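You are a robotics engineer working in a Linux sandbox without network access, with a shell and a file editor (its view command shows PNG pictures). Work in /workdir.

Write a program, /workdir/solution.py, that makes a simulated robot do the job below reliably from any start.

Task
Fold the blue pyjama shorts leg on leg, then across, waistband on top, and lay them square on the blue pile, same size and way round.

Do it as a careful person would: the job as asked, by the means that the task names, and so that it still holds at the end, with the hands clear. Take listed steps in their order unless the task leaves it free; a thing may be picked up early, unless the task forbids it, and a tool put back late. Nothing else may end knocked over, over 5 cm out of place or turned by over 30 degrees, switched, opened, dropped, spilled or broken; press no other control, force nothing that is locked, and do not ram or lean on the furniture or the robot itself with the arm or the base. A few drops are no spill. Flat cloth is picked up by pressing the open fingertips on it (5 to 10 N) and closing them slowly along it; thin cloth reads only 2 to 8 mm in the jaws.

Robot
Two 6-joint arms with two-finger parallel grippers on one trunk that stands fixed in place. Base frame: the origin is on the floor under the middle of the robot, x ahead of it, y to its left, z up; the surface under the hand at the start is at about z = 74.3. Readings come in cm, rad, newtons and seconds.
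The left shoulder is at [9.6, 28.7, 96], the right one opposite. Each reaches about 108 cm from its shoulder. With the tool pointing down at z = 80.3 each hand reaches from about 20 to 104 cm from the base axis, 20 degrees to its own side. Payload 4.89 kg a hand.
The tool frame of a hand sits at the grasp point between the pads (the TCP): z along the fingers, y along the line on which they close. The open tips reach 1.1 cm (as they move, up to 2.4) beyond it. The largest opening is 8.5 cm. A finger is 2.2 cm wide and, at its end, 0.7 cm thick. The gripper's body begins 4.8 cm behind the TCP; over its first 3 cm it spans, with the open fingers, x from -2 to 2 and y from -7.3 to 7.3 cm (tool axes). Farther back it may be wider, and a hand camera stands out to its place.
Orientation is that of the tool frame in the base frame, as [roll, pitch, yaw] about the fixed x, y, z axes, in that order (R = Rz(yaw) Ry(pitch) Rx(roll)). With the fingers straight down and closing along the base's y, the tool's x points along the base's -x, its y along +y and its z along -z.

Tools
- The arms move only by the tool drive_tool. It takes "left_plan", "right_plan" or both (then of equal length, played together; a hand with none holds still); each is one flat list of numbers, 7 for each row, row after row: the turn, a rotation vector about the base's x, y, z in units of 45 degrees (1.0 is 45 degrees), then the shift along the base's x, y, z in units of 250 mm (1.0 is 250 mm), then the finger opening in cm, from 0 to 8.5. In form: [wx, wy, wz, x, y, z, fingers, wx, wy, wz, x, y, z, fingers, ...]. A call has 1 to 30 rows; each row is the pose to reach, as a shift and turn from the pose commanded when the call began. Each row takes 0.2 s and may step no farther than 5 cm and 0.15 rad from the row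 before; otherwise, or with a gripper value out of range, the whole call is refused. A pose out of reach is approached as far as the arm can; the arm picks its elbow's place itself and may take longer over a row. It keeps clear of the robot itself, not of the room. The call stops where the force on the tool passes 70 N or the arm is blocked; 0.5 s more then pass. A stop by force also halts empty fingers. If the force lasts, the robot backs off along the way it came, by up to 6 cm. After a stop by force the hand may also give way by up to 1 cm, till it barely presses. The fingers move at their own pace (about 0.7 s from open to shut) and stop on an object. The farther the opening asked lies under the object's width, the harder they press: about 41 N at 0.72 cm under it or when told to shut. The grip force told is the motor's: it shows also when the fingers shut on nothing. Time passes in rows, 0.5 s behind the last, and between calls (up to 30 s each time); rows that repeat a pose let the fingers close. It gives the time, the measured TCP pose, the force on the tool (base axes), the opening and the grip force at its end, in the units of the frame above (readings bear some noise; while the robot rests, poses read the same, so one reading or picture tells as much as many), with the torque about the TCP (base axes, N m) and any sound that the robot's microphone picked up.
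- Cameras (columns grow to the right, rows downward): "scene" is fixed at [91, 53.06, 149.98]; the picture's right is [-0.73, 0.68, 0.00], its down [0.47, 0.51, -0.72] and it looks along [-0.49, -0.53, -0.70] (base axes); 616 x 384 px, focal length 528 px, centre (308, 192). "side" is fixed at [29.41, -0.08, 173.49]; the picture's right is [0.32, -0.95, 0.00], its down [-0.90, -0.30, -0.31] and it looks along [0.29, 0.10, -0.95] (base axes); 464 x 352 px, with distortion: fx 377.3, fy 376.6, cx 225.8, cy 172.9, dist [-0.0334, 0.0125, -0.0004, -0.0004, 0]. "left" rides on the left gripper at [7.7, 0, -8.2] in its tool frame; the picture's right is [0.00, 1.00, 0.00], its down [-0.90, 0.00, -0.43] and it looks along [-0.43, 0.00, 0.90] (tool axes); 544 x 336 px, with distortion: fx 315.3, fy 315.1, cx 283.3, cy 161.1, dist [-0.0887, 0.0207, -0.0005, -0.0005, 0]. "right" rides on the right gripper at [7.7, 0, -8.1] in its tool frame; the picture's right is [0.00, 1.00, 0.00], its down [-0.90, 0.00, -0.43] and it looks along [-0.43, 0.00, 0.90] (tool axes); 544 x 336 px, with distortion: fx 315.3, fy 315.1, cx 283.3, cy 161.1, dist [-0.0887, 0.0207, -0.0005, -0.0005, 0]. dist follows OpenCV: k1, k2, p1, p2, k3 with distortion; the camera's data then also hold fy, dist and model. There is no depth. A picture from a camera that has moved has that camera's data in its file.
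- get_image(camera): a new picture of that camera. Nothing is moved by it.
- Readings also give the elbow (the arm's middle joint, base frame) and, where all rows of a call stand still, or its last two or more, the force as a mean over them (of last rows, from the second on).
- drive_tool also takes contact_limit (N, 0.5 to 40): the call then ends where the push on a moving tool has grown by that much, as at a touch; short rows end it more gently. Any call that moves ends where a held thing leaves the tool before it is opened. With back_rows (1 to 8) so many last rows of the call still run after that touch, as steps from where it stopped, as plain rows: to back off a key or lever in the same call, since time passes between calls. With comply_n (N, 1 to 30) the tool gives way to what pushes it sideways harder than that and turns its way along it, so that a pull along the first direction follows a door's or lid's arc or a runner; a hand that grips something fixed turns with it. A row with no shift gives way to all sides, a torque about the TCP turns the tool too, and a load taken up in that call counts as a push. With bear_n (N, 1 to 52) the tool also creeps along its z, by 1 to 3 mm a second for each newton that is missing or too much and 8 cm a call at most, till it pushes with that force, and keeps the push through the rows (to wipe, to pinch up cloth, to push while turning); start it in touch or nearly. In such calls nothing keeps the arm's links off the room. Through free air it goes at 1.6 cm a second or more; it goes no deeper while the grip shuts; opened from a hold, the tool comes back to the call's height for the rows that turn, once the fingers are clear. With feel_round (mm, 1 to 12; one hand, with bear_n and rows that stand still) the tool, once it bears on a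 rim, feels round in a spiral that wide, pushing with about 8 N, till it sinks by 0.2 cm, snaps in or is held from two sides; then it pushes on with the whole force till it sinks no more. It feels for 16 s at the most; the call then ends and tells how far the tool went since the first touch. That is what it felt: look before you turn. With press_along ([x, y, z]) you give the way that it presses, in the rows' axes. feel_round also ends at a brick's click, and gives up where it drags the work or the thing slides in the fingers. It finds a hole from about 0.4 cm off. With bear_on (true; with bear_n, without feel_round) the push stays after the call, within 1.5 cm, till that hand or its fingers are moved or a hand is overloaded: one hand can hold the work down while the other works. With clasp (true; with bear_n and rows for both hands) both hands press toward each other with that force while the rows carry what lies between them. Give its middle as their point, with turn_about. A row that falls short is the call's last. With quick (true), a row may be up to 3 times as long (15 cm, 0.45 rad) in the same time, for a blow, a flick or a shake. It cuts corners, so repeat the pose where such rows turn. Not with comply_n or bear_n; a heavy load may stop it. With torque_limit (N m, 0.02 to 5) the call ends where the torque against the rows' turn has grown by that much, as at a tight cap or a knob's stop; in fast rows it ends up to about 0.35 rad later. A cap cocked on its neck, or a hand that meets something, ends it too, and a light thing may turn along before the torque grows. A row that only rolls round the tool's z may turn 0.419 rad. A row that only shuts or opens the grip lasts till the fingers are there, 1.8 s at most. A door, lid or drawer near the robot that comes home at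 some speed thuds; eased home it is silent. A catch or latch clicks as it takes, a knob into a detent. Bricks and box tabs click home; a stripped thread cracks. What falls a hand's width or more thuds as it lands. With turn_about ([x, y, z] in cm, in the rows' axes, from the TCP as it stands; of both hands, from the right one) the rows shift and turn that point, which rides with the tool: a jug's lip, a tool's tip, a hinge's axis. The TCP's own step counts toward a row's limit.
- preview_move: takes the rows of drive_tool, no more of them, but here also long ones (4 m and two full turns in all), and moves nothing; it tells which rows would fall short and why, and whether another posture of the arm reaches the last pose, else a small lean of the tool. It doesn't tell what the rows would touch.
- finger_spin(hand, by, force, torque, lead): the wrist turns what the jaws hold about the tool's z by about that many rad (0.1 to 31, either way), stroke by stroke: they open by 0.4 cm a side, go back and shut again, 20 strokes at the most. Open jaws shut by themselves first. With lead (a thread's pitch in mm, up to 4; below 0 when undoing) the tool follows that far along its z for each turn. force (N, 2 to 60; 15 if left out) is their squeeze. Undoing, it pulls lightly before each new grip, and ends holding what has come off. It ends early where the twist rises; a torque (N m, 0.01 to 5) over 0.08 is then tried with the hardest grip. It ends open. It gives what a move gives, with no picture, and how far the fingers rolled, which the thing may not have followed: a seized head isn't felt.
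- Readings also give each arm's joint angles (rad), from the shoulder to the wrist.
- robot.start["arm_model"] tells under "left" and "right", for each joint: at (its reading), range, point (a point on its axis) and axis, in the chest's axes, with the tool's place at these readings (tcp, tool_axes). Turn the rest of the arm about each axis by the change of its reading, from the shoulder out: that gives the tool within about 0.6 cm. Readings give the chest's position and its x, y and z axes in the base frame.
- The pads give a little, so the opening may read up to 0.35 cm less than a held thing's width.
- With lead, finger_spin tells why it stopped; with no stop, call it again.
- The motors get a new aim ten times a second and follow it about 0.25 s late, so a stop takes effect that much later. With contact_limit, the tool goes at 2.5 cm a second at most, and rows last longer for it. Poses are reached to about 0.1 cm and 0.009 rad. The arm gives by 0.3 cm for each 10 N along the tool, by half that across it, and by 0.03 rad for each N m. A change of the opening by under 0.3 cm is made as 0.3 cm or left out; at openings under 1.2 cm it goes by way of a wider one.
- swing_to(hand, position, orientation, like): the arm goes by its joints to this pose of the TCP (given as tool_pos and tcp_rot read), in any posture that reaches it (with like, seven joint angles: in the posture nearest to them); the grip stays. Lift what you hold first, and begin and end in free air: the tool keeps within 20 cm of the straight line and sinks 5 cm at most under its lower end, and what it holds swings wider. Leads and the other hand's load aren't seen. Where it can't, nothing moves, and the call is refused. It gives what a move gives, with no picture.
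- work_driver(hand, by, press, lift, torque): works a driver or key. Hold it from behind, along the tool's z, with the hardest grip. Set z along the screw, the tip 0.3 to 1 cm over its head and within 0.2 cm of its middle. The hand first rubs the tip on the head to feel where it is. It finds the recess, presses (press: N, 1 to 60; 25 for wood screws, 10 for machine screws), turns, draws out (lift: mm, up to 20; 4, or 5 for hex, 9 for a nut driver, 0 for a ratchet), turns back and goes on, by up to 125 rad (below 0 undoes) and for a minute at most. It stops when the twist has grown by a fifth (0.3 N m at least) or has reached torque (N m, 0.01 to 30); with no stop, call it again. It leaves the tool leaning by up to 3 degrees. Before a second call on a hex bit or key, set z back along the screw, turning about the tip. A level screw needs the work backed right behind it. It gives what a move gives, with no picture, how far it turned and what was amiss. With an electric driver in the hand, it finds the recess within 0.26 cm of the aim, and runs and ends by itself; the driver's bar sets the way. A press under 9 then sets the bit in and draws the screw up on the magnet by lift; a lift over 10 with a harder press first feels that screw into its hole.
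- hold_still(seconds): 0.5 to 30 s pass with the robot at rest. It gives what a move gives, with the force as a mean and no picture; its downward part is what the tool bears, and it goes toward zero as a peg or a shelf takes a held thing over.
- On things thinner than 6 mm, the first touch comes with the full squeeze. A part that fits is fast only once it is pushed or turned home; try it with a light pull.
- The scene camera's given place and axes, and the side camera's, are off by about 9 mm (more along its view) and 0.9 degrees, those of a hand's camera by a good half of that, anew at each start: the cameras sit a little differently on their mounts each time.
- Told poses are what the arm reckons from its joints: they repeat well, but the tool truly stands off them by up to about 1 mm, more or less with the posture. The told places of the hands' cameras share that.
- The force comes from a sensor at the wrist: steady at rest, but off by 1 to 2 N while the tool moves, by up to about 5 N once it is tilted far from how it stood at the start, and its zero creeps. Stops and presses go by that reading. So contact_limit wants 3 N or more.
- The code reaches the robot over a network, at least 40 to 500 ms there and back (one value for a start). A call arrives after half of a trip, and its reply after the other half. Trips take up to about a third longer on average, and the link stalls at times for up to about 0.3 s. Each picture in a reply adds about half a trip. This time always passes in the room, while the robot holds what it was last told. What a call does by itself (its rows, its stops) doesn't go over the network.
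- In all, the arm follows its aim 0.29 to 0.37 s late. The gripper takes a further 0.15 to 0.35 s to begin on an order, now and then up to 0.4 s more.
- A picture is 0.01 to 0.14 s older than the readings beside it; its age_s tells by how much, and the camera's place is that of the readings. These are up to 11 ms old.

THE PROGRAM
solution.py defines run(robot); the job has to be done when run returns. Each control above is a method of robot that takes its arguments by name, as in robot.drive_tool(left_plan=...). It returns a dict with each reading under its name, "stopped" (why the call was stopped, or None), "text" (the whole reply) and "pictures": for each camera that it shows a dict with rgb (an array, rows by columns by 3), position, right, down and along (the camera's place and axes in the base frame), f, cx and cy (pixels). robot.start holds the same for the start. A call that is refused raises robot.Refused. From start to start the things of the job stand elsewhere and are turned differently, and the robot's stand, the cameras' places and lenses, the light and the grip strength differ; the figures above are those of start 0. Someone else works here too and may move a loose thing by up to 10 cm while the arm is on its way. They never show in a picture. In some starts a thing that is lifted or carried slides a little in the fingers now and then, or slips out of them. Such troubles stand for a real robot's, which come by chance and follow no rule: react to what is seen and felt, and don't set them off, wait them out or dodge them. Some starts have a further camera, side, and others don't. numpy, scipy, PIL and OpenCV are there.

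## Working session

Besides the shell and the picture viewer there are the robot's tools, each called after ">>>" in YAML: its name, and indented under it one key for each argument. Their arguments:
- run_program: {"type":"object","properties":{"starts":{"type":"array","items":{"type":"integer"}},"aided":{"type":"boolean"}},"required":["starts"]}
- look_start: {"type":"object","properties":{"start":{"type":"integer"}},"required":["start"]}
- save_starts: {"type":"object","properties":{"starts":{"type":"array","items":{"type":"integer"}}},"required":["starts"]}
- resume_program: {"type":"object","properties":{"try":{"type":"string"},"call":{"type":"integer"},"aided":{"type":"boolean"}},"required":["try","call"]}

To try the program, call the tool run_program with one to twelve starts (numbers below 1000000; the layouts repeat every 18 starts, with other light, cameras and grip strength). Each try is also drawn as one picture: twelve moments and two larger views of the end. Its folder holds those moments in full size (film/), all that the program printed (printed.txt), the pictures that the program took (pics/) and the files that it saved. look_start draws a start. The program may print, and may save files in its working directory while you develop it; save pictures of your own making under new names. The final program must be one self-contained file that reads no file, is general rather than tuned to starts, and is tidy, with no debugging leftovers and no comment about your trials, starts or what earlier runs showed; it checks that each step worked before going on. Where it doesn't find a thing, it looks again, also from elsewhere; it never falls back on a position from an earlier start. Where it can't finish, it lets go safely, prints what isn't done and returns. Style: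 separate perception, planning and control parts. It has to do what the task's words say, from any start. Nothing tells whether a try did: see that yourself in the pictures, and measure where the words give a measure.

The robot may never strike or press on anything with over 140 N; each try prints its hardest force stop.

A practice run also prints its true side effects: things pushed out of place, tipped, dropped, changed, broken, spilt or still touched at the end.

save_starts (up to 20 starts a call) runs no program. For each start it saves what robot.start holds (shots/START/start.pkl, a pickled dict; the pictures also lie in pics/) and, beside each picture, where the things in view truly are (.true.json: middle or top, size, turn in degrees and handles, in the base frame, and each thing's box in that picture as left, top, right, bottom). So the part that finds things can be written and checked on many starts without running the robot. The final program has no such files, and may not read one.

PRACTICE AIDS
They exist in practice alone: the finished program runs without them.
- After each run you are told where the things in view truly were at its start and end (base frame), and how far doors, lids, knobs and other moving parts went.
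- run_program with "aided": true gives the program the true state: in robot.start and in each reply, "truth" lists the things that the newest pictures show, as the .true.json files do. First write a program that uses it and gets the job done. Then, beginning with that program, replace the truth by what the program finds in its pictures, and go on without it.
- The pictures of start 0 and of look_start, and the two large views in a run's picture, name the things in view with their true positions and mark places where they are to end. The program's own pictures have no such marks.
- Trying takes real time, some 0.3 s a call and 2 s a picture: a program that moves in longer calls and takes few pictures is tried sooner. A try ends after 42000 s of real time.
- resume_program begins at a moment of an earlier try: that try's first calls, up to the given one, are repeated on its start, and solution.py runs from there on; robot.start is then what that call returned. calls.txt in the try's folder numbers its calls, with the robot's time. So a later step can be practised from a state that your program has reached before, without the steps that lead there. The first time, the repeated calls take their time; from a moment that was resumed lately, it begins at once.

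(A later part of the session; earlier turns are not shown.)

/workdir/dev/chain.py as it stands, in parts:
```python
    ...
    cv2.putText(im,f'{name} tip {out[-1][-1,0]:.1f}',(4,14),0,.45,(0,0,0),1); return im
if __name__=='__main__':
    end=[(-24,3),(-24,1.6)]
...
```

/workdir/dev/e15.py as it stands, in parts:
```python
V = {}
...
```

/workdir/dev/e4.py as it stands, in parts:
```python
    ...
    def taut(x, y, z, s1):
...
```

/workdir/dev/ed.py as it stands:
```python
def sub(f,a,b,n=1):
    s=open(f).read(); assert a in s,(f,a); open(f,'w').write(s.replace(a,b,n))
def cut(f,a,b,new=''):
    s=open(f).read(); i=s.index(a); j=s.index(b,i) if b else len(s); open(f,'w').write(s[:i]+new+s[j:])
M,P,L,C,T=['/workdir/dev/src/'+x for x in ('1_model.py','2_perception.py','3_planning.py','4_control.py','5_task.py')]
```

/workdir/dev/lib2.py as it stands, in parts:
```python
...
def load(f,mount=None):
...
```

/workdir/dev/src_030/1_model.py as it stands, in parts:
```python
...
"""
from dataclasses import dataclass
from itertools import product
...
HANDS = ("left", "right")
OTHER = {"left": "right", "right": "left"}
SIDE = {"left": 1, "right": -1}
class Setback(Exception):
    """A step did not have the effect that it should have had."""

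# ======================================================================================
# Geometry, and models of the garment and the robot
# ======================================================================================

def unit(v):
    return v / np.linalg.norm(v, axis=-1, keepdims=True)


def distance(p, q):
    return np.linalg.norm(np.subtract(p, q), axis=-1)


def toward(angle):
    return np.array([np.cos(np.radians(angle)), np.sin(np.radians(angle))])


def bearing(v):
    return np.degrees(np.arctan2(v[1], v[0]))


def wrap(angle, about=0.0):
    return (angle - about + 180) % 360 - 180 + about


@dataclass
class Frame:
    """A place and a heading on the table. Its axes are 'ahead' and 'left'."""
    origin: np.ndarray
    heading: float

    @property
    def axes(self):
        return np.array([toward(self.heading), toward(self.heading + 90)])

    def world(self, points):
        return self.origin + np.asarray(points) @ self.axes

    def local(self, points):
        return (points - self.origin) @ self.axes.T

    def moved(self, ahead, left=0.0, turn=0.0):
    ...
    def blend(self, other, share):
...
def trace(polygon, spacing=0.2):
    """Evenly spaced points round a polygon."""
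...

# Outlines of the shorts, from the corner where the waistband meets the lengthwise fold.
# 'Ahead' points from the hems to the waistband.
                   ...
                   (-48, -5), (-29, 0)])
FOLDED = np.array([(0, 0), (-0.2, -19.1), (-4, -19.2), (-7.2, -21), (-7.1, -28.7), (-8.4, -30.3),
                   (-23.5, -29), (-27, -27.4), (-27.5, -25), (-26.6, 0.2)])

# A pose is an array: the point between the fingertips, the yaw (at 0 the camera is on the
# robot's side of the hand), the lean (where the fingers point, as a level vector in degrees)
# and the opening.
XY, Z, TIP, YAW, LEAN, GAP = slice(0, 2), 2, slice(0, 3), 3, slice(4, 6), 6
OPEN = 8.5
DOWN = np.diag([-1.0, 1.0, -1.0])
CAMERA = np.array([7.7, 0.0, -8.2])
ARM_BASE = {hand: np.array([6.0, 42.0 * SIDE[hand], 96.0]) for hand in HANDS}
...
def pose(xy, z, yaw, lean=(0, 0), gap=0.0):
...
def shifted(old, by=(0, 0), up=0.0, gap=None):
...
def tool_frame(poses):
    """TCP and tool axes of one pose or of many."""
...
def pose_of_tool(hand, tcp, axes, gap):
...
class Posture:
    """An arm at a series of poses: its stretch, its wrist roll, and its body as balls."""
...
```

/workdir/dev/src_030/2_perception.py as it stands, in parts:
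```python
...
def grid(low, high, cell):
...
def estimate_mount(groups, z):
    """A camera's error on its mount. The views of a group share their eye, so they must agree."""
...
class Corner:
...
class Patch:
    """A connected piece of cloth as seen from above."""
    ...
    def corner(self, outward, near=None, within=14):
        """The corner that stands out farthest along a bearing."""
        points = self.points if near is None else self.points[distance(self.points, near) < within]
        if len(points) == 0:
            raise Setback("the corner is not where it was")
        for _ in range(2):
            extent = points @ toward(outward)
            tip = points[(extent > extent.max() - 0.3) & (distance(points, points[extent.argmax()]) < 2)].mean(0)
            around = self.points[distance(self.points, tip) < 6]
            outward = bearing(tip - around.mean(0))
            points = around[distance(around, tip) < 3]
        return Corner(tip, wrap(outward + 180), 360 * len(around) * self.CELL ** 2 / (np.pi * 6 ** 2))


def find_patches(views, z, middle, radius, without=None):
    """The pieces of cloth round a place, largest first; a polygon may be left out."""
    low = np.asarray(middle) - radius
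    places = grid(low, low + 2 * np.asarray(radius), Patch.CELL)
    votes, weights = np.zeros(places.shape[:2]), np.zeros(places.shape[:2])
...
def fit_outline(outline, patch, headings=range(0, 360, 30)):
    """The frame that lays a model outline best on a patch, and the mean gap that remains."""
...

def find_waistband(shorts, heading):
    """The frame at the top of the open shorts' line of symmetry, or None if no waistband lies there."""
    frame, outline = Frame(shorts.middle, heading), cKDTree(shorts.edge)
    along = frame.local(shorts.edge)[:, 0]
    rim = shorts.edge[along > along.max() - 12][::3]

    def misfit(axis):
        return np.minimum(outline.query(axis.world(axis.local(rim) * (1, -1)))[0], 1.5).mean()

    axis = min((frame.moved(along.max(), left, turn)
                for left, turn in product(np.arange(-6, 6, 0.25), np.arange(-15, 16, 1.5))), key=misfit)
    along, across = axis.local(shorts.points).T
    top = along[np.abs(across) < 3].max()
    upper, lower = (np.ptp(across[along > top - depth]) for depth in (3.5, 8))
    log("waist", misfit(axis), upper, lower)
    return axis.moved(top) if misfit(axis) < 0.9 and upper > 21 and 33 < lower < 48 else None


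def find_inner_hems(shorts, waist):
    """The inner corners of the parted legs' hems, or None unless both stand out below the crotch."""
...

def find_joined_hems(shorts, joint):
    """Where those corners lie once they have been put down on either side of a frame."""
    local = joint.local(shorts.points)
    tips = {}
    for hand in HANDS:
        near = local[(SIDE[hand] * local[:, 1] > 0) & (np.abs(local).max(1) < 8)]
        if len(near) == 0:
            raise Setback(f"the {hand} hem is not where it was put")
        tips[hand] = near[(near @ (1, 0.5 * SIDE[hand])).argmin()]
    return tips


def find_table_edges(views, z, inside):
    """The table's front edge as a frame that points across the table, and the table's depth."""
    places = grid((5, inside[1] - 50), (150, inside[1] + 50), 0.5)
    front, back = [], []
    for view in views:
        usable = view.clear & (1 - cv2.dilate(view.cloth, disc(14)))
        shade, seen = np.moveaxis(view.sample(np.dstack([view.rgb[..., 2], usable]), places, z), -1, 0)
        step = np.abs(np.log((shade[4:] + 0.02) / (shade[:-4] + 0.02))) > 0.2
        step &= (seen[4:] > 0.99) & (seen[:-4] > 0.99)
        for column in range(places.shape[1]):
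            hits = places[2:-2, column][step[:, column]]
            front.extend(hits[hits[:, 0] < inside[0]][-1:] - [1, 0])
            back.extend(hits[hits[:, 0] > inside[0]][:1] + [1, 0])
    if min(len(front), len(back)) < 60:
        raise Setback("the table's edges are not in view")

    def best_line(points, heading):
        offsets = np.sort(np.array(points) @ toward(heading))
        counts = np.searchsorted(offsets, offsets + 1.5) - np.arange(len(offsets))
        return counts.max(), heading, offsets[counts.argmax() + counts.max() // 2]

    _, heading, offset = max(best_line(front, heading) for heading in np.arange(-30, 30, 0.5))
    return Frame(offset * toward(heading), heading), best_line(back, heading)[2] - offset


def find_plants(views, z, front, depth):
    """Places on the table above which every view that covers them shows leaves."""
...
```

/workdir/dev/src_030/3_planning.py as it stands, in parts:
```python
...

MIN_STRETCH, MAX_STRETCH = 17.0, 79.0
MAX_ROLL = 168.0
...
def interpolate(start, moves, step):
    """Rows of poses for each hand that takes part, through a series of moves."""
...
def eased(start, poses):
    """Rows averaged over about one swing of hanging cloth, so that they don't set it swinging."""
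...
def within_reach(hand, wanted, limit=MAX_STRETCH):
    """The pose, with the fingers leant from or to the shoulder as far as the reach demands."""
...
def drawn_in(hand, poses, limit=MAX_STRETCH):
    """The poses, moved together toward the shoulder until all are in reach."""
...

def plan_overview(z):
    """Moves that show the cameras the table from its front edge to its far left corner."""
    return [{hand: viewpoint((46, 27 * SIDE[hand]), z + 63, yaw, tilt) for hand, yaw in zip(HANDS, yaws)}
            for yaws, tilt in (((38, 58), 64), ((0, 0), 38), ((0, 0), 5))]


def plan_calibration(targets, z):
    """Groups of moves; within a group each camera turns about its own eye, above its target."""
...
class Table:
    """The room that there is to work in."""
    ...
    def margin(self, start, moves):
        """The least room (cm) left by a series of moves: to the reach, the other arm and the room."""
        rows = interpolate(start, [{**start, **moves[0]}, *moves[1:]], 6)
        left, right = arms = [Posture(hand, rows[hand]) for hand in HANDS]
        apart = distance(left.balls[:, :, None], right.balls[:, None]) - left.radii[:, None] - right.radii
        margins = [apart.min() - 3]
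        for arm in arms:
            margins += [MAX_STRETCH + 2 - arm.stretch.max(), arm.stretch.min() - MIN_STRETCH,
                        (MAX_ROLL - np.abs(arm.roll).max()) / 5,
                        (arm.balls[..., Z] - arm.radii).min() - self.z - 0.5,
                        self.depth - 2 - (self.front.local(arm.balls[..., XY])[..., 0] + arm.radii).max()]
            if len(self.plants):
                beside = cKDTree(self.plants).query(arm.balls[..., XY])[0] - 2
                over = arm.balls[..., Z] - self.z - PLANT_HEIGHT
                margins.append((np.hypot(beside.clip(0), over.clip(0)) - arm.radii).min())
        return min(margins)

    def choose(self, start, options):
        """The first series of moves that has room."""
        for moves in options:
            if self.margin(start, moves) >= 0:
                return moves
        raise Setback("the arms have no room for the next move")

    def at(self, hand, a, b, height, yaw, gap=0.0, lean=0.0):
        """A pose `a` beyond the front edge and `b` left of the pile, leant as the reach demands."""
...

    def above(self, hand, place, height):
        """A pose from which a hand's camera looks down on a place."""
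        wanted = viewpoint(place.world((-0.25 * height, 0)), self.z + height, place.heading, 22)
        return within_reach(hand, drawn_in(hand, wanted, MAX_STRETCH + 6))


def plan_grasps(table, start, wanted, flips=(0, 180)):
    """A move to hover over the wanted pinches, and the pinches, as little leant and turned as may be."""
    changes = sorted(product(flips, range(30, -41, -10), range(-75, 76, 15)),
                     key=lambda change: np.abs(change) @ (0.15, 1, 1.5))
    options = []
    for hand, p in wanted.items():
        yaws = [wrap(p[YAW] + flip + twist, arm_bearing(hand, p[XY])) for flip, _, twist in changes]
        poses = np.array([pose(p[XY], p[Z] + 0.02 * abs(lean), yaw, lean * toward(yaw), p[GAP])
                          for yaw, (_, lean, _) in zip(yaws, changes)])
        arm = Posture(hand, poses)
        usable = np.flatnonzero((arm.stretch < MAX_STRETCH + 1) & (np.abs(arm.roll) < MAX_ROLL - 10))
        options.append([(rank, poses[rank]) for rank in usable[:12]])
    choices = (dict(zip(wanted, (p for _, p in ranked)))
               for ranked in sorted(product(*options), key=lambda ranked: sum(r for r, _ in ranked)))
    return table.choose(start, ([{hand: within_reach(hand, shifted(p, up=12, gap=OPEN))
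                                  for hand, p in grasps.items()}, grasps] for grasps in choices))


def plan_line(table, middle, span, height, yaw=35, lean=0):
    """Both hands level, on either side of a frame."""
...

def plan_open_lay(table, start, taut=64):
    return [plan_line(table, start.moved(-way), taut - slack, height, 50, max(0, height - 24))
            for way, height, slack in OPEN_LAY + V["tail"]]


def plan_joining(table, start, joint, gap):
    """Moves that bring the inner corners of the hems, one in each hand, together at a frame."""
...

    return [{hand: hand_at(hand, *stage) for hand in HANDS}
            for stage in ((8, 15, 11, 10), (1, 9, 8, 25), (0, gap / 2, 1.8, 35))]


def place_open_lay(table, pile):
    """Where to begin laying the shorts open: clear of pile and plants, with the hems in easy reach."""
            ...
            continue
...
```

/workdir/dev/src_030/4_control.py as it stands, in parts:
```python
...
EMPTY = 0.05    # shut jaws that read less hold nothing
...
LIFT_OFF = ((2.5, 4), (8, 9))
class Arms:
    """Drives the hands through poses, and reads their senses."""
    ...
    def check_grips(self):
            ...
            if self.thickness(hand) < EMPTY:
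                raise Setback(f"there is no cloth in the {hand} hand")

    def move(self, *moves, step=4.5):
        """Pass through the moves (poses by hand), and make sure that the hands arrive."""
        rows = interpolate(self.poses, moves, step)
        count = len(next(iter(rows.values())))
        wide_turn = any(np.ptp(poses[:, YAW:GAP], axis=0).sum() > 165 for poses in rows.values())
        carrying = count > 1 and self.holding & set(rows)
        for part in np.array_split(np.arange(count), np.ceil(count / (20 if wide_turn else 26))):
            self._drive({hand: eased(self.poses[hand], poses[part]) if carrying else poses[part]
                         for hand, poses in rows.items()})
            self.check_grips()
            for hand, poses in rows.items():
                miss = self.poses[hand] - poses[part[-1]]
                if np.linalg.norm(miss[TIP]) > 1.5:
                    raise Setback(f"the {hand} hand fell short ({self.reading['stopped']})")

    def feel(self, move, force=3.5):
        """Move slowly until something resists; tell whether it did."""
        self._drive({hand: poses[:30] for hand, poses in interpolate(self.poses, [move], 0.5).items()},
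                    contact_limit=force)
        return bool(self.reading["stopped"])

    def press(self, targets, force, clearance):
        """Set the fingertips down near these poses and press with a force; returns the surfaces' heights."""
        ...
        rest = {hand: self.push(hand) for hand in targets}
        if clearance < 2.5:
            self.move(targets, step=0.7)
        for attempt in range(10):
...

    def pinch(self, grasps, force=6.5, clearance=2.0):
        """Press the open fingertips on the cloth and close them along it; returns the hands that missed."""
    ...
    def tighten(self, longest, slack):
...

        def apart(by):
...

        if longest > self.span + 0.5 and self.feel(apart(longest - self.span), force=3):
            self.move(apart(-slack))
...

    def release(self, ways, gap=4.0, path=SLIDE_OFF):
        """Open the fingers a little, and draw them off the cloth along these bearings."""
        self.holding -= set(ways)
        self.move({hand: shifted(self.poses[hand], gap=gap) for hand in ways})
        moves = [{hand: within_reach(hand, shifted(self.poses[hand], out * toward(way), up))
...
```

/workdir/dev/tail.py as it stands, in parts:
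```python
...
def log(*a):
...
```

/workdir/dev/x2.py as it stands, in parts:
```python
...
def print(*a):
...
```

```bash
cd /workdir/dev && cat > x.py <<'E'
from ed import *
# ---- model
cut(M,'# Outlines of the shorts','FOLDED =',"""# The outline of folded shorts, from the corner where the waistband meets the lengthwise fold.
# 'Ahead' points from the cross fold to the waistband.
""")
sub(M,"""(-26.6, 0.2)])
""","""(-26.6, 0.2)])
FOLDED_MIDDLE = (-13.5, -15.2)
FOLDED_WIDTH = 31.0
PILE_HEIGHT = 3.0
LENGTH = 47.0           # from the waistband to the hems
CROSS_FOLD = 26.5       # from the waistband
HEM_TO_HEM = 64.0       # between the hands, when they hold the outer hem corners taut
""")
# ---- perception
sub(P,"""        return Corner(tip, wrap(outward + 180), 360 * len(around) * self.CELL ** 2 / (np.pi * 6 ** 2))
""","""        return Corner(tip, wrap(outward + 180), 360 * len(around) * self.CELL ** 2 / (np.pi * 6 ** 2))

    def sharp_corner(self, outward):
        \"\"\"Likewise, but where a plain edge faces that way, one of its ends.\"\"\"
        return min((self.corner(outward + turn) for turn in (0, 20, -20, 40, -40)),
                   key=lambda corner: max(corner.angle, 135))
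""")
sub(P,"""    frame, outline = Frame(shorts.middle, heading), cKDTree(shorts.edge)
    along = frame.local(shorts.edge)[:, 0]
    rim = shorts.edge[along > along.max() - 12][::3]

    def misfit(axis):
        return np.minimum(outline.query(axis.world(axis.local(rim) * (1, -1)))[0], 1.5).mean()

    axis = min((frame.moved(along.max(), left, turn)
                for left, turn in product(np.arange(-6, 6, 0.25), np.arange(-15, 16, 1.5))), key=misfit)
""","""    outline, axes = cKDTree(shorts.edge), []
    for turn in np.arange(-36, 37, 1.5):
        frame = Frame(shorts.middle, heading + turn)
        rim = frame.local(shorts.edge[::3])
        rim = rim[rim[:, 0] > rim[:, 0].max() - 12]
        for left in (rim[:, 1].min() + rim[:, 1].max()) / 2 + np.arange(-1.5, 1.6, 0.25):
            gaps = outline.query(frame.world(rim * (1, -1) + (0, 2 * left)))[0]
            axes.append((np.minimum(gaps, 1.5).mean(), frame.moved(0, left)))
    misfit, axis = min(axes, key=lambda option: option[0])
""")
sub(P,'log("waist", misfit(axis),','log("waist", misfit,'); sub(P,'if misfit(axis) < 0.9','if misfit < 0.9')
cut(P,'def find_joined_hems','def find_table_edges','''def find_joined_hems(shorts, joint):
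    """The point between those corners, or None unless they lie side by side round a frame."""
    local, tips = joint.local(shorts.points), []
    for side in (1, -1):
        near = local[(side * local[:, 1] > 0) & (np.abs(local).max(1) < 8)]
        if len(near) == 0:
            return None
        tips.append(near[(near @ (1, 0.5 * side)).argmin()])
    left, right = tips
    log("# tips", left.round(1), right.round(1))
    if abs(left[0] - right[0]) > 3.5 or left[1] - right[1] > 7:
        return None
    return joint.world((max(left[0], right[0]), (left[1] + right[1]) / 2))


def find_long_fold(shorts, heading):
    """The frame at the waist end of the fold, or None unless the shorts lie neatly leg on leg."""
    top, bottom = (shorts.corner(heading + turn).tip for turn in (45, 135))
    fold = Frame(top, bearing(top - bottom))
    along, across = fold.local(shorts.points).T
    log("# halved", round(shorts.area), distance(top, bottom).round(1))
    if not (1070 < shorts.area < 1340 and 42 < distance(top, bottom) < 51):
        return None
    hollow = -min(across[np.abs(along + way) < 1].max() for way in range(3, 40, 3))
    log("#", hollow.round(1), np.ptp(across[along > -4]).round(1), np.ptp(across).round(1))
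    return fold if hollow < 2 and 16.5 < np.ptp(across[along > -4]) < 23 and 25 < np.ptp(across) < 31 else None


def lies_square(stack, pile):
    """Whether the outline of pile and shorts together is still that of the pile."""
    outline = pile.local(stack.edge)
    beyond = np.r_[outline.max(0) - FOLDED.max(0), FOLDED.min(0) - outline.min(0)]
    log("# beyond", beyond.round(1))
    return np.abs(beyond).max() < 2.8


''')
# ---- planning
sub(L,"MIN_STRETCH, MAX_STRETCH = 17.0, 79.0","MIN_STRETCH, MAX_STRETCH, FULL_STRETCH = 17.0, 79.0, 81.6\nFULL_REACH = 110.0      # of the fingertips, from the arm's base")
sub(L,"MAX_STRETCH + 2 - arm.stretch.max()","FULL_STRETCH - arm.stretch.max()")
sub(L,'''def plan_overview(z):''','''def plan_overview(z, apart):'''); sub(L,"(46, 27 * SIDE[hand])","(46, SIDE[hand] * apart / 2)")
sub(L,'''        for moves in options:
            if self.margin(start, moves) >= 0:
''','''        needed = min(0, self.margin(start, [start]) - 0.2)
        for moves in options:
            if self.margin(start, moves) >= needed:
''')
sub(L,'''    def above(self''','''    def aside(self, hand):
        """Where an idle hand waits."""
        return self.at(hand, *{"left": (12, 58), "right": (20, -20)}[hand], 27, 0, OPEN)

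    def above(self''')
sub(L,'''def plan_grasps(table, start, wanted, flips=(0, 180)):''','''def place_workspace(table):
    """The front middle of the free room beside the pile, where both hands reach."""
    ahead = np.clip(37 - table.front.origin[0], 3, 12)
    for left in range(34, 21, -1):
        near = table.front.moved(ahead, left)
        if distance(near.world((2, 18)), ARM_BASE["right"][XY]) < 96:
            break
    return near


def plan_grasps(table, start, wanted, most_twist=75):''')
sub(L,"product(flips, range(30, -41, -10), range(-75, 76, 15))","product((0, 180), range(30, -41, -10), range(-most_twist, most_twist + 1, 15))")
sub(L,"def plan_open_lay(table, start, taut=64):","def plan_open_lay(table, start, taut=HEM_TO_HEM):")
s=open(L).read(); i=s.index('def plan_joining'); k=s.index('def place_open_lay'); join=s[i:k]; open(L,'w').write(s[:i]+s[k:]+'\n\n'+join.replace("((8, 15, 11, 10), (1, 9, 8, 25), (0, gap / 2, 1.8, 35))",'(*V["join"], (0, gap / 2, 1.8, 35))')+'''# Held by their centre line, the shorts are swung to the right, then drawn on to the table to the left.
# Each entry: the line's place (ahead, left, turn), the heights of its waist end and its hem end,
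# and how far the fingers trail.
HALVING = (((0, -20, 12), (35, 27), 0), ((-1, -38, 28), (25, 28), 0), ((-2, -27, 5), (19.5, 18.5), 0.3),
           ((0, -4, 0), (3, 3), 1), ((0, 0, 0), (1.2, 1.2), 1))


def plan_halving(table, grasps, span, end, lean):
    """Moves from two pinches on the centre line, that at the waist first, till the line lies along `end`."""
    waist, hem = (p[XY] for p in grasps.values())
    line = Frame((waist + hem) / 2, bearing(waist - hem))

    def hands_at(frame, heights, trail, length=span):
        half = np.sqrt(length ** 2 - np.ptp(heights) ** 2) / 2
        return {hand: within_reach(hand, pose(frame.world((way * half, 0)), table.z + height,
                                              p[YAW] + wrap(frame.heading - line.heading),
                                              (lean - trail * (lean / 2 + 30)) * frame.axes[1]))
                for (hand, p), way, height in zip(grasps.items(), (1, -1), heights)}

    return [hands_at(line.moved(0, -4), (22, 20), 0, min(span, distance(waist, hem) - 1)),
            *(hands_at(end.moved(*place), heights, trail) for place, heights, trail in HALVING)]


def place_halving(table, grasps, span):
    """Where to lay the halved shorts, and how far to lean the fingers so that the arms pass each other."""
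    waist, hem = (p[XY] for p in grasps.values())
    for turn, left, lean in product((0, 10, 20, 30, -10), (-2, -4, 2, 6), (0, 20, 40, 60)):
        foot = Frame(hem, bearing(waist - hem)).moved(0, left, turn)
        overhang = -table.front.local(foot.world([(-7, 0), (-8, -23)]))[:, 0].min()
        end = foot.moved(max(0, overhang) + span / 2)
        moves = plan_halving(table, grasps, span, end, lean)
        leave = {hand: within_reach(hand, shifted(p, 3.5 * end.axes[1], 4)) for hand, p in moves[-1].items()}
        if table.margin(grasps, [*moves, leave]) >= 0:
            return end, lean
    raise Setback("there is no room to fold leg on leg")


def plan_centre_grasps(table, start, waist, hem):
    """Hover and pinches for the ends of the centre line, and where that line is to be laid."""
    heading = bearing(waist - hem)
    for hands in (HANDS, HANDS[::-1]):
        wanted = {hand: pose(xy, table.z + 0.2, heading, gap=OPEN) for hand, xy in zip(hands, (waist, hem))}
        with suppress(Setback):
            hover, grasps = plan_grasps(table, start, wanted, most_twist=15)
            return hover, grasps, place_halving(table, grasps, LENGTH - 9)
    raise Setback("the hands do not reach both ends of the centre line")


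def place_cross_fold(shorts, long_fold):
    """The middle of the line to fold across, set so that the shorts come out as wide as the pile."""
    frame = min((long_fold.moved(0, 0, -skew) for skew in np.arange(2, 8.1, 0.5)),
                key=lambda option: abs(np.ptp(option.local(shorts.edge)[:, 1]) - FOLDED_WIDTH))
    along, across = frame.local(shorts.points).T
    return frame.moved(along[np.abs(across + 8) < 1].max() - CROSS_FOLD, (across.min() + across.max()) / 2)


def plan_cross_grasps(table, start, shorts, fold):
    along, across = fold.local(shorts.points).T
    across = across[np.abs(along) < 1.5]
    ends = {"left": across.max() - 2.4, "right": across.min() + 1.8}
    return plan_grasps(table, start, {hand: pose(fold.world((0, end)), table.z + 0.4, fold.heading - 90 * SIDE[hand],
                                                 gap=OPEN) for hand, end in ends.items()}, most_twist=15)


# Hanging from the cross fold, the shorts touch down at the pile's far edge and are laid toward the robot
# without being dragged. Each entry: way ahead of that edge, height over the pile.
TOUCHDOWN = ((4, 22.5), (0, 19.5), (-9, 16.5))


def plan_stacking(table, grasps, fold, pile):
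    """Moves that carry the shorts by the cross fold to the pile, and moves that lay them on it."""
    edge = pile.moved(0, FOLDED_MIDDLE[1])
    held = {hand: fold.local(p[XY]) for hand, p in grasps.items()}

    def hands_at(frame, height, lean, splay=10):
        return {hand: within_reach(hand, pose(frame.world(held[hand]), table.z + PILE_HEIGHT + height,
                                              p[YAW] + wrap(frame.heading - fold.heading),
                                              (lean, -SIDE[hand] * splay) @ frame.axes), FULL_STRETCH - 1)
                for hand, p in grasps.items()}

    def path(far, first, lean):
        shortfall = np.clip(-far / 4, 0, 1.5)
        top = edge.moved(far, shortfall)
        return [*(hands_at(fold.blend(top, share), 27, 40 * share) for share in np.linspace(first, 1, 5)),
                *(hands_at(top.moved(min(ahead - far, -index)), height, 40)
                  for index, (ahead, height) in enumerate(TOUCHDOWN)),
                hands_at(edge.moved(-22.5 - shortfall), 3.5, lean, 5),
                hands_at(edge.moved(-24 - shortfall), 1.6, lean, 5)]

    reached = [far for far in np.arange(4, -7, -0.5)
               if distance(edge.moved(far, 1).world(held["left"]), ARM_BASE["left"][XY]) < FULL_REACH]
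    moves = table.choose(grasps, (path(*option) for option in product(reached, (0, 0.3), (V["lean"], 25, 10, -5))))
    return moves[:5], moves[5:]
''')
sub(M,"from dataclasses","from contextlib import suppress\nfrom dataclasses")
# ---- control
cut(C,'    def move(self','    def feel','''    def move(self, *moves, step=4.5):
        """Pass through the moves (poses by hand), and make sure that the hands arrive."""
        rows = interpolate(self.poses, moves, step)
        count = len(next(iter(rows.values())))
        wide_turn = any(np.ptp(poses[:, YAW:GAP], axis=0).sum() > 165 for poses in rows.values())
        carrying = count > 1 and self.holding & set(rows)
        for part in np.array_split(np.arange(count), np.ceil(count / (20 if wide_turn else 26))):
            self._drive({hand: eased(self.poses[hand], poses[part]) if carrying else poses[part]
                         for hand, poses in rows.items()})
            self.check_grips()
            misses = np.max([distance(poses[part, TIP], self.poses[hand][TIP]) for hand, poses in rows.items()], 0)
            stop = self.reading["stopped"] or ""
            if "left the tool" in stop:     # cloth fell from a hand that was not meant to hold it
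                rest = range(part[misses.argmin()], count)
                self.move(*({hand: poses[row] for hand, poses in rows.items()} for row in rest))
                return
            if misses[-1] > 1.5:
                raise Setback(f"a hand did not arrive {stop}")

''')
sub(C,'''        """Move slowly until something resists; tell whether it did."""''','''        """Move slowly until something resists."""''')
sub(C,'''        return bool(self.reading["stopped"])
''','')
sub(C,'''        if clearance < 2.5:
            self.move(targets''','''        if max(rest.values()) > 12:
            raise Setback("something is in the way of the fingers")
        if clearance < 2.5:
            self.move(targets''')
cut(C,'        if longest > self.span + 0.5 and','    def release','''        for _ in range(4):
            self.feel(apart(longest - self.span), force=3)
            self.check_grips()
            pull = -sum(SIDE[hand] * way @ self.reading[f"{hand}_contact_force"][XY] for hand in HANDS) / 2
            if pull > 1.3 or self.span > longest - 0.5:
                break
        self.move(apart(-slack))

''')
sub(C,'''        self.holding -= set(ways)
''','''        self.holding -= set(ways)
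''')
open(T,'w').write('''

# ======================================================================================
# The job
# ======================================================================================

ROUGH_TABLE_Z = 74.3
ATTEMPTS = 7


class Job:
    def __init__(self, robot):
        self.arms = Arms(robot)
        self.table = None
        self.near = None        # front middle of the free room
        self.pile = None
        self.seen_at = None     # where the shorts were seen last

    def do(self):
        try:
            self.survey(54)
        except Setback as setback:
            print(f"Looking again, because {setback}.")
            self.survey(42)
        for attempt in range(1, ATTEMPTS + 1):
            try:
                self.pick_up()
                waist, hems = self.lay_open(self.hold_wide())
                waist, hem = self.join_legs(waist, hems)
                shorts, long_fold = self.fold_leg_on_leg(waist, hem)
                self.fold_on_to_pile(shorts, long_fold)
                self.inspect_pile()
                return
            except Setback as setback:
                log("# !!", setback, "|")
                if attempt == ATTEMPTS:
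                    raise
                print(f"Beginning again, because {setback}.")
                self.let_go()

    # ---- moving about

    def go(self, *moves, step=4.5):
        self.arms.move(*self.table.choose(self.arms.poses, [moves]), step=step)

    def travel(self, move):
        """Make a move with both hands together, or else with one after the other."""
        options = [[move]] + [[{hand: move[hand]}, move] for hand in move]
        self.arms.move(*self.table.choose(self.arms.poses, options))

    # ---- looking

    def survey(self, apart):
        """Find the table, the pile and the shorts, and calibrate the hand cameras."""
        arms, z, views = self.arms, ROUGH_TABLE_Z, []
        for move in plan_overview(z, apart):
            arms.move(move)
            views += [arms.look(hand) for hand in HANDS]
        patches = find_patches(views[2:], z + 2, (70, 0), (55, 85))[:2]
        if len(patches) < 2:
            raise Setback("the shorts and the pile are not both in view")
        pile, heap = sorted(patches, key=lambda patch: fit_outline(FOLDED, patch)[1])
        front, depth = find_table_edges(views[2:], z, (pile.middle + heap.middle) / 2)
        front.origin = front.world((0, front.local(pile.edge)[:, 1].max()))
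        self.table = table = Table(z, front, depth, find_plants(views, z, front, depth))
        self.near, self.seen_at = place_workspace(table), heap.middle

        bare = 14, front.local(heap.edge)[:, 1].max() + 16
        self.go({"left": table.at("left", *bare, 9, -45, 5)})
        table.z = arms.press({"left": table.at("left", *bare, 0, -45, 5)}, 5, clearance=3)["left"]
        self.go({"left": table.at("left", *bare, 20, -60, OPEN)})

        groups = {hand: [] for hand in HANDS}
        for moves in plan_calibration({"left": heap.middle, "right": pile.middle}, table.z):
            views = []
            for move in moves:
                self.go(move)
                views += [arms.look(hand) for hand in HANDS]
            for hand in HANDS:
                groups[hand].append([view for view in views if view.hand == hand])
        for hand in HANDS:
            arms.mount[hand] = estimate_mount(groups[hand], table.z + PILE_HEIGHT)
        self.pile = find_pile(groups["right"][0], table.z + PILE_HEIGHT, pile.middle)
        if not self.pile:
            raise Setback("the pile's outline is not clear")

    def look_down(self, hand, xy, height):
        table = self.table
        move = {hand: table.above(hand, Frame(xy, table.front.heading), height)}
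        if OTHER[hand] not in self.arms.holding:
            move[OTHER[hand]] = table.aside(OTHER[hand])
        self.travel(move)
        return self.arms.look(hand)

    def cloth_beside_pile(self, views, xy, radius):
        pile = self.pile.world(FOLDED + 2.5 * unit(FOLDED - FOLDED_MIDDLE))
        return find_patches(views, self.table.z + 0.5, xy, (radius, radius), without=pile)

    def see(self, hand, xy, height, whole=True):
        """The shorts, as one hand sees them from above a place, and from beside it if parts are hidden."""
        views = []
        for shift in ((0, 0), (14, 0), (-6, 12), (-6, -12)):
            views.append(self.look_down(hand, xy + shift, height))
            patches = self.cloth_beside_pile(views, xy, 60)
            if patches and (patches[0].whole or not whole):
                break
        if not patches:
            raise NotInView("the shorts are not in view")
        self.seen_at = patches[0].middle
        return patches[0]

    def check_pile(self):
        """See whether the pile is still where it was."""
        middle = self.pile.world(FOLDED_MIDDLE)
        pile = find_pile([self.look_down("right", middle, 50)], self.table.z + PILE_HEIGHT, middle)
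        log("# pile", pile and distance(pile.world(FOLDED), self.pile.world(FOLDED)).max().round(1))
        if pile and distance(pile.world(FOLDED), self.pile.world(FOLDED)).max() > 0.8:
            self.pile = pile

    def inspect_pile(self):
        middle = self.pile.world(FOLDED_MIDDLE)
        views = [self.look_down("right", middle + shift, 50) for shift in ((-3, 0), (10, 0))]
        patches = find_patches(views, self.table.z + PILE_HEIGHT + 1.3, middle, (40, 40))
        if not patches or not lies_square(patches[0], self.pile):
            raise Setback("the shorts do not lie square on the pile")

    # ---- taking hold and letting go

    def take(self, corners):
        """Pinch corners that lie on the table, after a second look from close by."""
        def plan():
            return plan_grasps(self.table, self.arms.poses,
                               {hand: pose(corner.inset(inset), self.table.z + 0.15, corner.inward, gap=5)
                                for hand, corner in corners.items()})

        for inset in (2.2, 3.0, 4.0):
            self.arms.move(plan()[0])
            for hand, corner in corners.items():
                patches = self.cloth_beside_pile([self.arms.look(hand)], corner.tip, 20)
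                if not patches:
                    raise Setback("the corner is not where it was")
                corners[hand] = patches[0].corner(corner.inward + 180, corner.tip)
            log("take", corners)
            corners = {hand: corners[hand] for hand in self.arms.pinch(plan()[1])}
            if not corners:
                return
        raise Setback("a corner would not be pinched")

    def take_line(self, hover, grasps, force):
        """Pinch all layers at both ends of a line to fold along; a hand that misses tries farther in."""
        middle = np.mean([p[XY] for p in grasps.values()], axis=0)
        self.arms.move(hover)
        self.arms.look("right")
        for inward in (0, 1.5, 3):
            missed = self.arms.pinch({hand: shifted(p, inward * unit(middle - p[XY]))
                                      for hand, p in grasps.items() if hand not in self.arms.holding}, force)
            if not missed:
                self.arms.look("left"), self.arms.look("right")
                return
            self.arms.move({hand: shifted(self.arms.poses[hand], up=3, gap=OPEN) for hand in missed})
        raise Setback("the cloth would not be pinched where it is to fold")

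    def let_go(self):
        """Lay whatever is still held out in the free room, and get both hands clear."""
        table, arms = self.table, self.arms
        keeper = next((hand for hand in sorted(arms.holding) if arms.thickness(hand) > EMPTY), None)
        arms.holding &= {keeper}
        idle = [hand for hand in HANDS if hand != keeper]
        arms.move({hand: shifted(arms.poses[hand], up=1, gap=max(4, arms.gap[hand])) for hand in idle})
        arms.move({hand: within_reach(hand, drawn_in(hand, shifted(p, up=max(0, table.z + 25 - p[Z])), FULL_STRETCH - 1))
                   for hand, p in arms.poses.items()})
        move = {hand: table.aside(hand) for hand in idle}
        if not keeper:
            self.travel(move)
            return
        a, b = table.front.local(self.near.origin)
        self.travel({**move, keeper: table.at(keeper, a + 12, b - 8, 56, 0)})
        self.go({keeper: table.at(keeper, a + 10, b - 6, 38, 0)}, {keeper: table.at(keeper, a + 34, b - 6, 9, 0)})
        self.drop(keeper)
        self.seen_at = self.near.world((20, -6))

    def drop(self, hand):
        """Let go of what a hand holds, close above the table."""
        here = self.arms.poses[hand]
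        self.go({hand: within_reach(hand, pose(here[XY], self.table.z + 7, here[YAW]))})
        self.arms.release({hand: here[YAW] + 180})

    # ---- spreading the shorts

    def pick_up(self):
        """Get hold of the shorts with both hands, however they lie."""
        heading, shorts = self.near.heading, None
        with suppress(NotInView):
            shorts = self.see("left", self.seen_at, 55)
        if not shorts or shorts.area < 150:
            self.take_top([self.pile.world((ahead, -10)) for ahead in (-8, -14, -20)], PILE_HEIGHT)
        elif shorts.area < 900 or np.ptp(self.near.local(shorts.edge)[:, 1]) < 46:
            self.take_top(find_pinch_spots(shorts, heading), 0)
        else:
            self.take(find_outer_hems(shorts, heading))
            return
        self.take_lowest()

    def take_top(self, spots, level):
        """Pinch the uppermost cloth with the left hand, at the first of these spots that gives a hold."""
        table, arms = self.table, self.arms
        for spot in spots:
            if table.front.local(spot)[1] < 15:
                self.go({"right": table.at("right", 10, -48, 27, 0, OPEN)})
            hover, grasp = plan_grasps(table, arms.poses, {"left": pose(spot, table.z + level, self.near.heading, gap=4)})
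            arms.move(hover, {"left": shifted(hover["left"], up=-2, gap=4)})
            if not arms.pinch(grasp, clearance=4.5, force=4):
                return
        raise Setback("the shorts would not be pinched")

    def take_lowest(self):
        """Hang the shorts from the left hand, and take the end that trails with the right."""
        table = self.table
        a, b = table.front.local(self.near.world((12, -8)))
        self.travel({"left": table.at("left", a, b - 10, 60, 0), "right": table.at("right", a, -24, 25, 0, OPEN)})
        self.go({"left": table.at("left", a, b - 5, 42, 0)}, {"left": table.at("left", a, b + 38, 17, -30)}, step=3.5)
        shorts = self.see("right", table.front.world((a, b)), 38, whole=False)
        self.take({"right": shorts.sharp_corner(table.front.heading - 90)})

    def hold_wide(self):
        """Change from corner to corner until the hands hold two that lie far apart; returns how far."""
        table, arms, near = self.table, self.arms, self.near
        for older in (*HANDS, *HANDS, None):
            self.go(plan_line(table, near, np.clip(arms.span - 1, 22, 54), 48))
            arms.tighten(HEM_TO_HEM + 4, 1)
            span = arms.span
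            log("span", span)
            if span > HEM_TO_HEM - 7:
                return min(span + 0.5, HEM_TO_HEM)
            if older:
                self.go(plan_line(table, near, min(span, 55), 48),
                        plan_line(table, near.moved(27), min(span, 55), 20), step=4)
                self.drop(older)
                shorts = self.see(older, near.world((10, 0)), 44, whole=False)
                self.take({older: shorts.sharp_corner(near.heading + 180)})
        raise Setback("the shorts would not spread")

    def lay_open(self, taut):
        """Lay the shorts flat, waistband away from the robot; returns its frame and the inner hem corners."""
        table, arms = self.table, self.arms
        start = place_open_lay(table, self.pile)
        moves = plan_open_lay(table, start, taut)
        arms.move(plan_line(table, start.moved(-22), 54, 53, 50, 15), moves[0])
        arms.move(*moves[1:5], step=3.5)
        arms.move(*moves[5:], step=2.5)
        arms.release({hand: start.heading + 110 * SIDE[hand] for hand in HANDS})
        shorts = self.see("left", start.world((-29, 0)), 62)
        waist = find_waistband(shorts, start.heading)
        hems = waist and find_inner_hems(shorts, waist)
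        log("# open", round(shorts.area), waist and start.local(waist.origin).round(), hems and [waist.local(f.tip).round().tolist() for f in hems.values()])
        if not hems:
            raise Setback("the shorts do not lie open")
        return waist, hems

    def join_legs(self, waist, hems):
        """Lay the inner corners of the hems side by side; returns the ends of the centre line."""
        table, arms = self.table, self.arms
        self.take(hems)
        joint = waist.moved(max(-LENGTH, 1.5 - table.front.local(waist.origin)[0]))
        arms.move(*table.choose(arms.poses, (plan_joining(table, arms.poses, joint, gap) for gap in (6, 7, 8, 9))),
                  step=3)
        arms.release({hand: joint.heading + 90 * SIDE[hand] for hand in HANDS}, gap=3, path=LIFT_OFF)
        shorts = self.see("left", joint.world((17, 0)), 62)
        waist, hem = find_waistband(shorts, waist.heading), find_joined_hems(shorts, joint)
        log("# joined", round(shorts.area), waist and (joint.local(waist.origin).round(), round(waist.heading - joint.heading)))
        if waist is None or hem is None:
            raise Setback("the legs do not lie side by side")
        return waist.world((-4, 0)), hem + 3.7 * unit(waist.origin - hem)

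    # ---- folding

    def fold_leg_on_leg(self, waist, hem):
        """Lift the shorts by their centre line, so that leg hangs against leg, and lay them over."""
        table, arms = self.table, self.arms
        hover, grasps, (end, lean) = plan_centre_grasps(table, arms.poses, waist, hem)
        log("# halving", list(grasps)[0], round(end.heading - table.front.heading), lean)
        self.take_line(hover, grasps, 10)
        arms.move(*plan_halving(table, grasps, LENGTH - 11, end, lean)[:2], step=3.5)
        arms.tighten(LENGTH - 4, 1)
        log("span", arms.span)
        moves = plan_halving(table, grasps, arms.span, end, lean)
        arms.move(moves[2], step=3.5)
        arms.move(*moves[3:], step=3.5)
        arms.release(dict.fromkeys(HANDS, end.heading + 90), gap=3)
        self.check_pile()
        shorts = self.see("left", end.world((-10, -8)), 54)
        long_fold = find_long_fold(shorts, end.heading)
        if not long_fold:
            raise Setback("leg does not lie neatly on leg")
        return shorts, long_fold

    def fold_on_to_pile(self, shorts, long_fold):
        """Lift the shorts by the line of the cross fold, and lay them on the pile, waistband on top."""
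        table, arms = self.table, self.arms
        fold = place_cross_fold(shorts, long_fold)
        hover, grasps = plan_cross_grasps(table, arms.poses, shorts, fold)
        carry, lay = plan_stacking(table, grasps, fold, self.pile)
        self.take_line(hover, grasps, V["force"])
        arms.move(*carry, step=3.5)
        log("# ahead", self.pile.local(arms.poses["left"][XY]).round(1))
        arms.move(*lay, step=3)
        arms.release(dict.fromkeys(HANDS, self.pile.heading + 180), gap=2.5, path=V["off"])
''')
sub(M,'''# ======================================================================================
# Geometry''','''class NotInView(Setback):
    """No picture shows what was looked for."""


# ======================================================================================
# Geometry''')
sub(P,'def find_waistband','''def find_pile(views, z, near):
    """The frame of the pile's outline, or None if no patch near that place has it."""
    fits = [fit_outline(FOLDED, patch) for patch in find_patches(views, z, near, (32, 32)) if patch.area > 500]
    log("pilefit", [fit[1] for fit in fits])
    return next((frame for frame, misfit in fits if misfit < 0.8), None)


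def find_pinch_spots(shorts, heading):
    """Places well inside a heap, from its far left to its middle."""
    depth = cKDTree(shorts.edge).query(shorts.points)[0]
    inner = shorts.points[depth >= min(2, depth.max())]
    spots = Frame(shorts.middle, heading).world([(4, 6), (3, 4), (0, 0)])
    return inner[cKDTree(inner).query(spots)[1]]


def find_outer_hems(shorts, heading):
    """The outer hem corners of spread shorts. If no waistband lies ahead, the corner there is one of them."""
    corners = {hand: shorts.corner(heading + 118 * SIDE[hand]) for hand in HANDS}
    if not find_waistband(shorts, heading):
        apex = shorts.sharp_corner(heading)
        corners[min(HANDS, key=lambda hand: distance(corners[hand].tip, apex.tip))] = apex
    return corners


def find_waistband''')
E
python x.py && cat > dry.py <<'E'
# kinematic dry run: fake robot + fake perception, on measured layouts.  dry.py N [layouts]
from lib2 import *
import builtins,inspect,traceback; builtins.log=lambda *a: None
LAY={0:((27.1,-6.3),-3.5,(93.8,65.6),(71.8,-14.6),-14.5),1:((28.7,-10.8),-3,(94.9,60.4),(77.8,-22),-22.4),2:((24.9,-23.9),1,(85.5,54.8),(68.3,-22),12),4:((53.3,-10.5),-2,(116.3,65.6),(90.6,-11.6),15.4),6:((43.6,-28),-2,(106.6,46.3),(84.3,-29.3),12.8),7:((25.6,-11.6),-5.5,(95.4,61.5),(60.6,-16.2),-8.3),12:((51.9,-18),5,(105.3,60.3),(93,-14.7),5.2),13:((23.5,-16.4),-0.5,(86,62.6),(60.4,-16.8),7),14:((30.7,-21.3),6,(84.3,59.1),(67.7,-17.5),29.7),15:((37.1,-20.9),1.5,(97,61.3),(73.4,-19.6),15.7),16:((40.2,13.9),-2.5,(104.3,86),(87.6,5.8),-13.8),17:((49.7,-20.2),-5.5,(117.7,53),(95.7,-26.9),-8.4)}
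N=sum([[n]*k for n,k in (('upper',9),('elbow',4),('fore',9),('w1',4),('w2',4),('tool',5),('knuck',4),('cam',2))],[])
def why(s,start,moves):
    rows=interpolate(start,[{**start,**moves[0]},*moves[1:]],6); l,r=[Posture(h,rows[h]) for h in HANDS]
    ap=distance(l.balls[:,:,None],r.balls[:,None])-l.radii[:,None]-r.radii; i,a,b=np.unravel_index(ap.argmin(),ap.shape)
    return f"m{s.margin(start,moves):.1f} apart {ap.min():.1f}@{i}/{len(ap)} {N[a]}-{N[b]} str {l.stretch.min():.0f}-{l.stretch.max():.1f} {r.stretch.min():.0f}-{r.stretch.max():.1f} roll {abs(l.roll).max():.0f} {abs(r.roll).max():.0f} low {min((x.balls[...,2]-x.radii).min() for x in (l,r))-s.z:.1f}"
old=Table.choose; OUT=[]; WHY=['']
def choose(s,start,options):
    seen=[]
    try: return old(s,start,(seen.append(o) or o for o in options))
    except Setback: WHY[0]=why(s,start,max(seen,key=lambda m:s.margin(start,m))) if seen else 'none'; raise
Table.choose=choose
class FA(Arms):
    def __init__(s): s.P={'left':pose((55,30),105,0,gap=8.5),'right':pose((55,-30),105,0,gap=8.5)}; s.holding=set(); s.t=0; s.robot=s; s.gap={h:8.5 for h in HANDS}; s.reading={'stopped':None}; s.slip=1e9; s.empty=None
    def drive_tool(s,**k):
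        for h in k: s.P[h[:-5]][GAP]=0
    poses=property(lambda s:{h:p.copy() for h,p in s.P.items()})
    def _drive(s,rows,**k):
        n=len(next(iter(rows.values())))
        if s.t>s.slip and s.holding: s.slip=1e9; s.empty=rng.choice(sorted(s.holding)); n=rng.integers(1,n+1); rows={h:r[:n] for h,r in rows.items()}
        mv=[{h:r[i] for h,r in rows.items()} for i in range(n)]
        if s.T.margin(s.P,mv)<-1: OUT.append("\n    MARGIN "+'/'.join(f.function for f in inspect.stack(0)[1:4])+' '+why(s.T,s.P,mv))
        for h,r in rows.items():
            t,a=tool_frame(np.vstack([s.P[h],r])); assert distance(t[1:],t[:-1]).max()<5 and Rotation.from_matrix(a[1:]@a[:-1].transpose(0,2,1)).magnitude().max()<.15 and n<=30
            s.P[h]=pose_of_tool(h,*tool_frame(r[-1]),r[-1,GAP]); s.gap[h]=r[-1,GAP]
        s.t+=len(r)*.2+.7
    def thickness(s,h): return 0 if h==s.empty else .4
    def look(s,h): s.t+=.4
    def push(s,h): return max(0,(s.floor-s.P[h][Z])/.03)
    floor=74.3
    def feel(s,m):
        for h in m: s.P[h][Z]=s.floor
    def tighten(s,longest,slack):
        l,r=s.P.values(); w=unit(l[XY]-r[XY]); d=min(longest,s.taut.pop(0))-s.span
        s.move({h:shifted(p,SIDE[h]*w*d/2) for h,p in s.P.items()},step=.5)
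def setup(n,jit):
    o,hd,pl,pc,yaw=LAY[n]; j=Job.__new__(Job); j.arms=FA(); d=jit*rng.uniform(-2,2,2); j.pile=Frame(np.array(pc)+d,yaw); f=Frame(np.array(o)+d,hd)
    j.table=Table(74,f,71,pickle.load(open('lay.pkl','rb'))[n][1]+d); j.Q=[]; j.arms.T=j.table; j.near=place_workspace(j.table); j.seen_at=f.world((21,24))
    class P:
        whole=True; middle=j.seen_at
        def corner(s,outward,near=None): return Corner(near if near is not None else j.near.world(j.Q.pop(0)),wrap(outward+180+(near is None)*jit*rng.normal()*20),90)
        sharp_corner=corner
    j.S=[]; j.cloth_beside_pile=lambda *a:[(j.S.pop(0) or P)() if j.S else P()]
    return j,f
find_pile=lambda *a:None
import lib2; lib2.find_pile=find_pile; lib2.find_patches=lambda *a:[1]; lib2.lies_square=lambda *a:True
def patch(fr,poly,mirror=True):
    poly=np.array(poly,float)
    if mirror: poly=np.vstack([poly,poly[::-1]*(1,-1)])
    G=grid((-60,-40),(5,40),.2); m=np.zeros(G.shape[:2],np.uint8); cv2.fillPoly(m,[np.int32((poly+(60,40))[:,::-1]/.2)],1)
    return Patch(fr.world(G[m>0]),fr.world(trace(poly)),True)
TENT=[(0,19),(-4,19),(-17,23),(-21,31),(-33,15),(-23,0)]
oph=lib2.place_halving; END=[0]
def ph(*a): r=oph(*a); END[0]=r[0]; return r
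lib2.place_halving=ph
if __name__=='__main__':
  for n,seed in product(map(int,sys.argv[2:]) if sys.argv[2:] else LAY,eval(sys.argv[1])):
    rng=np.random.default_rng(100*seed+n); jit=seed>0; R=lambda *s:jit*rng.normal(size=len(s))*s
    builtins.V=dict(tail=((28, 9, 2.5), (26, 5.5, 2.5), (32, 4.5, 4)),join=[((8, 15, 11, 10), (1, 9, 8, 25)),((16,14,14,10),(6,9,12,25),(1,5,7,32))][(n+seed)%2],lean=45,force=14,off=LIFT_OFF)
    j,f=setup(n,jit); a=j.arms; OUT.clear(); WHY[0]=''; builtins.log=lambda *x: OUT.append(x[1:]) if x[0] in('# ahead','# halving') else None
    if seed>=100: a.slip=rng.uniform(10,165)
    try:
      try:
        st=place_open_lay(j.table,j.pile); OUT+=[f.local(st.world((-57,0))),round(st.heading-f.heading)]
        j.Q=[(16,-3)+R(3,6)]; j.S=[lambda:patch(f.moved(31,24),[(0,10),(-20,10)])]; j.pick_up()
        a.taut=[42+R(4)[0],64,38+R(1)[0]]; j.Q=[(3,8)+R(2,6)]; taut=j.hold_wide(); w=st.moved(*((-8,1,0)+R(1.5,.5,2))); j.S=[lambda:patch(w,TENT)]; r=j.lay_open(taut)
        e=max(-47,1.5-f.local(w.origin)[0])-1.5; c=abs(R(4)[0]); w2=w.moved(e,0,R(4)[0]).moved(-e-c)
        j.S=[None,None,lambda:patch(w2,[(0,19),(-4,19),(-25,27),(e+c,25),(e+c,0)])]; r=j.join_legs(*r)
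        j.S=[lambda:patch(END[0].moved(23,2),[(0,0),(0,-18.5),(-4,-18.5),(-21,-26),(-48,-27),(-45,0)],False)]; r=j.fold_leg_on_leg(*r)
        j.fold_on_to_pile(*r); j.inspect_pile(); OUT.append(round(a.t)); a.slip=1e9
        j.let_go(); a.floor=78; j.S=[lambda:patch(f.moved(31,24),[(0,2),(-2,2)])]; op=j.take_lowest
        def tl(): a.floor=74.3; op()
        j.take_lowest=tl; j.Q=[(16,-3)]; j.pick_up()
      except Setback as e:
        if 'no cloth' not in str(e): raise
        OUT.append(('slip',a.empty,traceback.extract_tb(e.__traceback__)[1].name)); j.let_go(); j.look_down('left',j.seen_at,55)
      print(n,seed,'ok',*OUT)
    except Setback as e:
        print(n,seed,'FAIL',e,*OUT,[t.name for t in traceback.extract_tb(e.__traceback__)][1:5],WHY[0])
E
time python dry.py '[0]' | cut -c1-260
```

```text
Traceback (most recent call last):
  File "/workdir/dev/dry.py", line 68, in <module>
    j.Q=[(16,-3)+R(3,6)]; j.S=[lambda:patch(f.moved(31,24),[(0,10),(-20,10)])]; j.pick_up()
                                                                                ~~~~~~~~~^^
  File "<string>", line 1166, in pick_up
  File "<string>", line 1184, in take_lowest
  File "<string>", line 1013, in travel
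  File "<string>", line 890, in move
TypeError: 'NoneType' object is not subscriptable

real	0m0.701s
user	0m0.779s
sys	0m0.079s
```

```bash
cd /workdir/dev && sed -i "s/        for h in k: s.P\[h\[:-5\]\]\[GAP\]=0/&\n        return s.reading/" dry.py && time python dry.py '[0]' | cut -c1-260; wc -l src/*
```

```text
0 0 ok [ 3. 37.] -14 ('left', -14, 60) (array([ 4. , -4.2]),) 167
1 0 ok [-0. 41.] 6 ('left', 6, 60) (array([ 4. , -4.2]),) 170
2 0 ok [ 4.71 33.  ] -2 ('left', -2, 0) (array([ 4. , -4.2]),) 167
4 0 ok [-9. 32.] -2 ('left', 28, 0) (array([ 4. , -4.2]),) 168
6 0 FAIL the arms have no room for the next move [ 1. 33.] -2 ('left', -2, 20) (array([-1.5, -3.8]),) 168 ['pick_up', 'take_top', 'plan_grasps', 'choose'] none
7 0 ok [ 3.05 33.  ] -2 ('left', -2, 40) (array([ 4. , -4.2]),) 166
12 0 FAIL the arms have no room for the next move [-2. 37.] -10 ('left', 10, 0) (array([ 4. , -4.2]),) 170 ['pick_up', 'take_top', 'plan_grasps', 'choose'] none
13 0 ok [ 8.19 32.  ] -2 ('left', -2, 20) (array([ 4. , -4.2]),) 
    MARGIN move/release/fold_on_to_pile m-1.8 apart 1.2@1/6 tool-upper str 55-57.1 22-22.6 roll 24 141 low 9.5 166
14 0 ok [ 3.96 38.  ] -14 ('left', -14, 20) (array([ 4. , -4.2]),) 168
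15 0 ok [ 3. 34.] -2 ('left', -2, 0) (array([ 4. , -4.2]),) 
    MARGIN move/release/fold_on_to_pile m-2.3 apart 0.7@1/8 tool-upper str 67-69.1 24-30.3 roll 21 150 low 6.5 167
16 0 FAIL the hands do not reach both ends of the centre line [-11.  37.] -10 ['fold_leg_on_leg', 'plan_centre_grasps'] none
17 0 FAIL the arms have no room for the next move [-6. 34.] 2 ('left', 12, 40) (array([-5.5, -2.8]),) 169 ['pick_up', 'take_top', 'plan_grasps', 'choose'] none
  169 src/1_model.py
  341 src/2_perception.py
  305 src/3_planning.py
  149 src/4_control.py
  307 src/5_task.py
 1271 total
real	0m11.492s
user	0m11.593s
sys	0m0.046s
```

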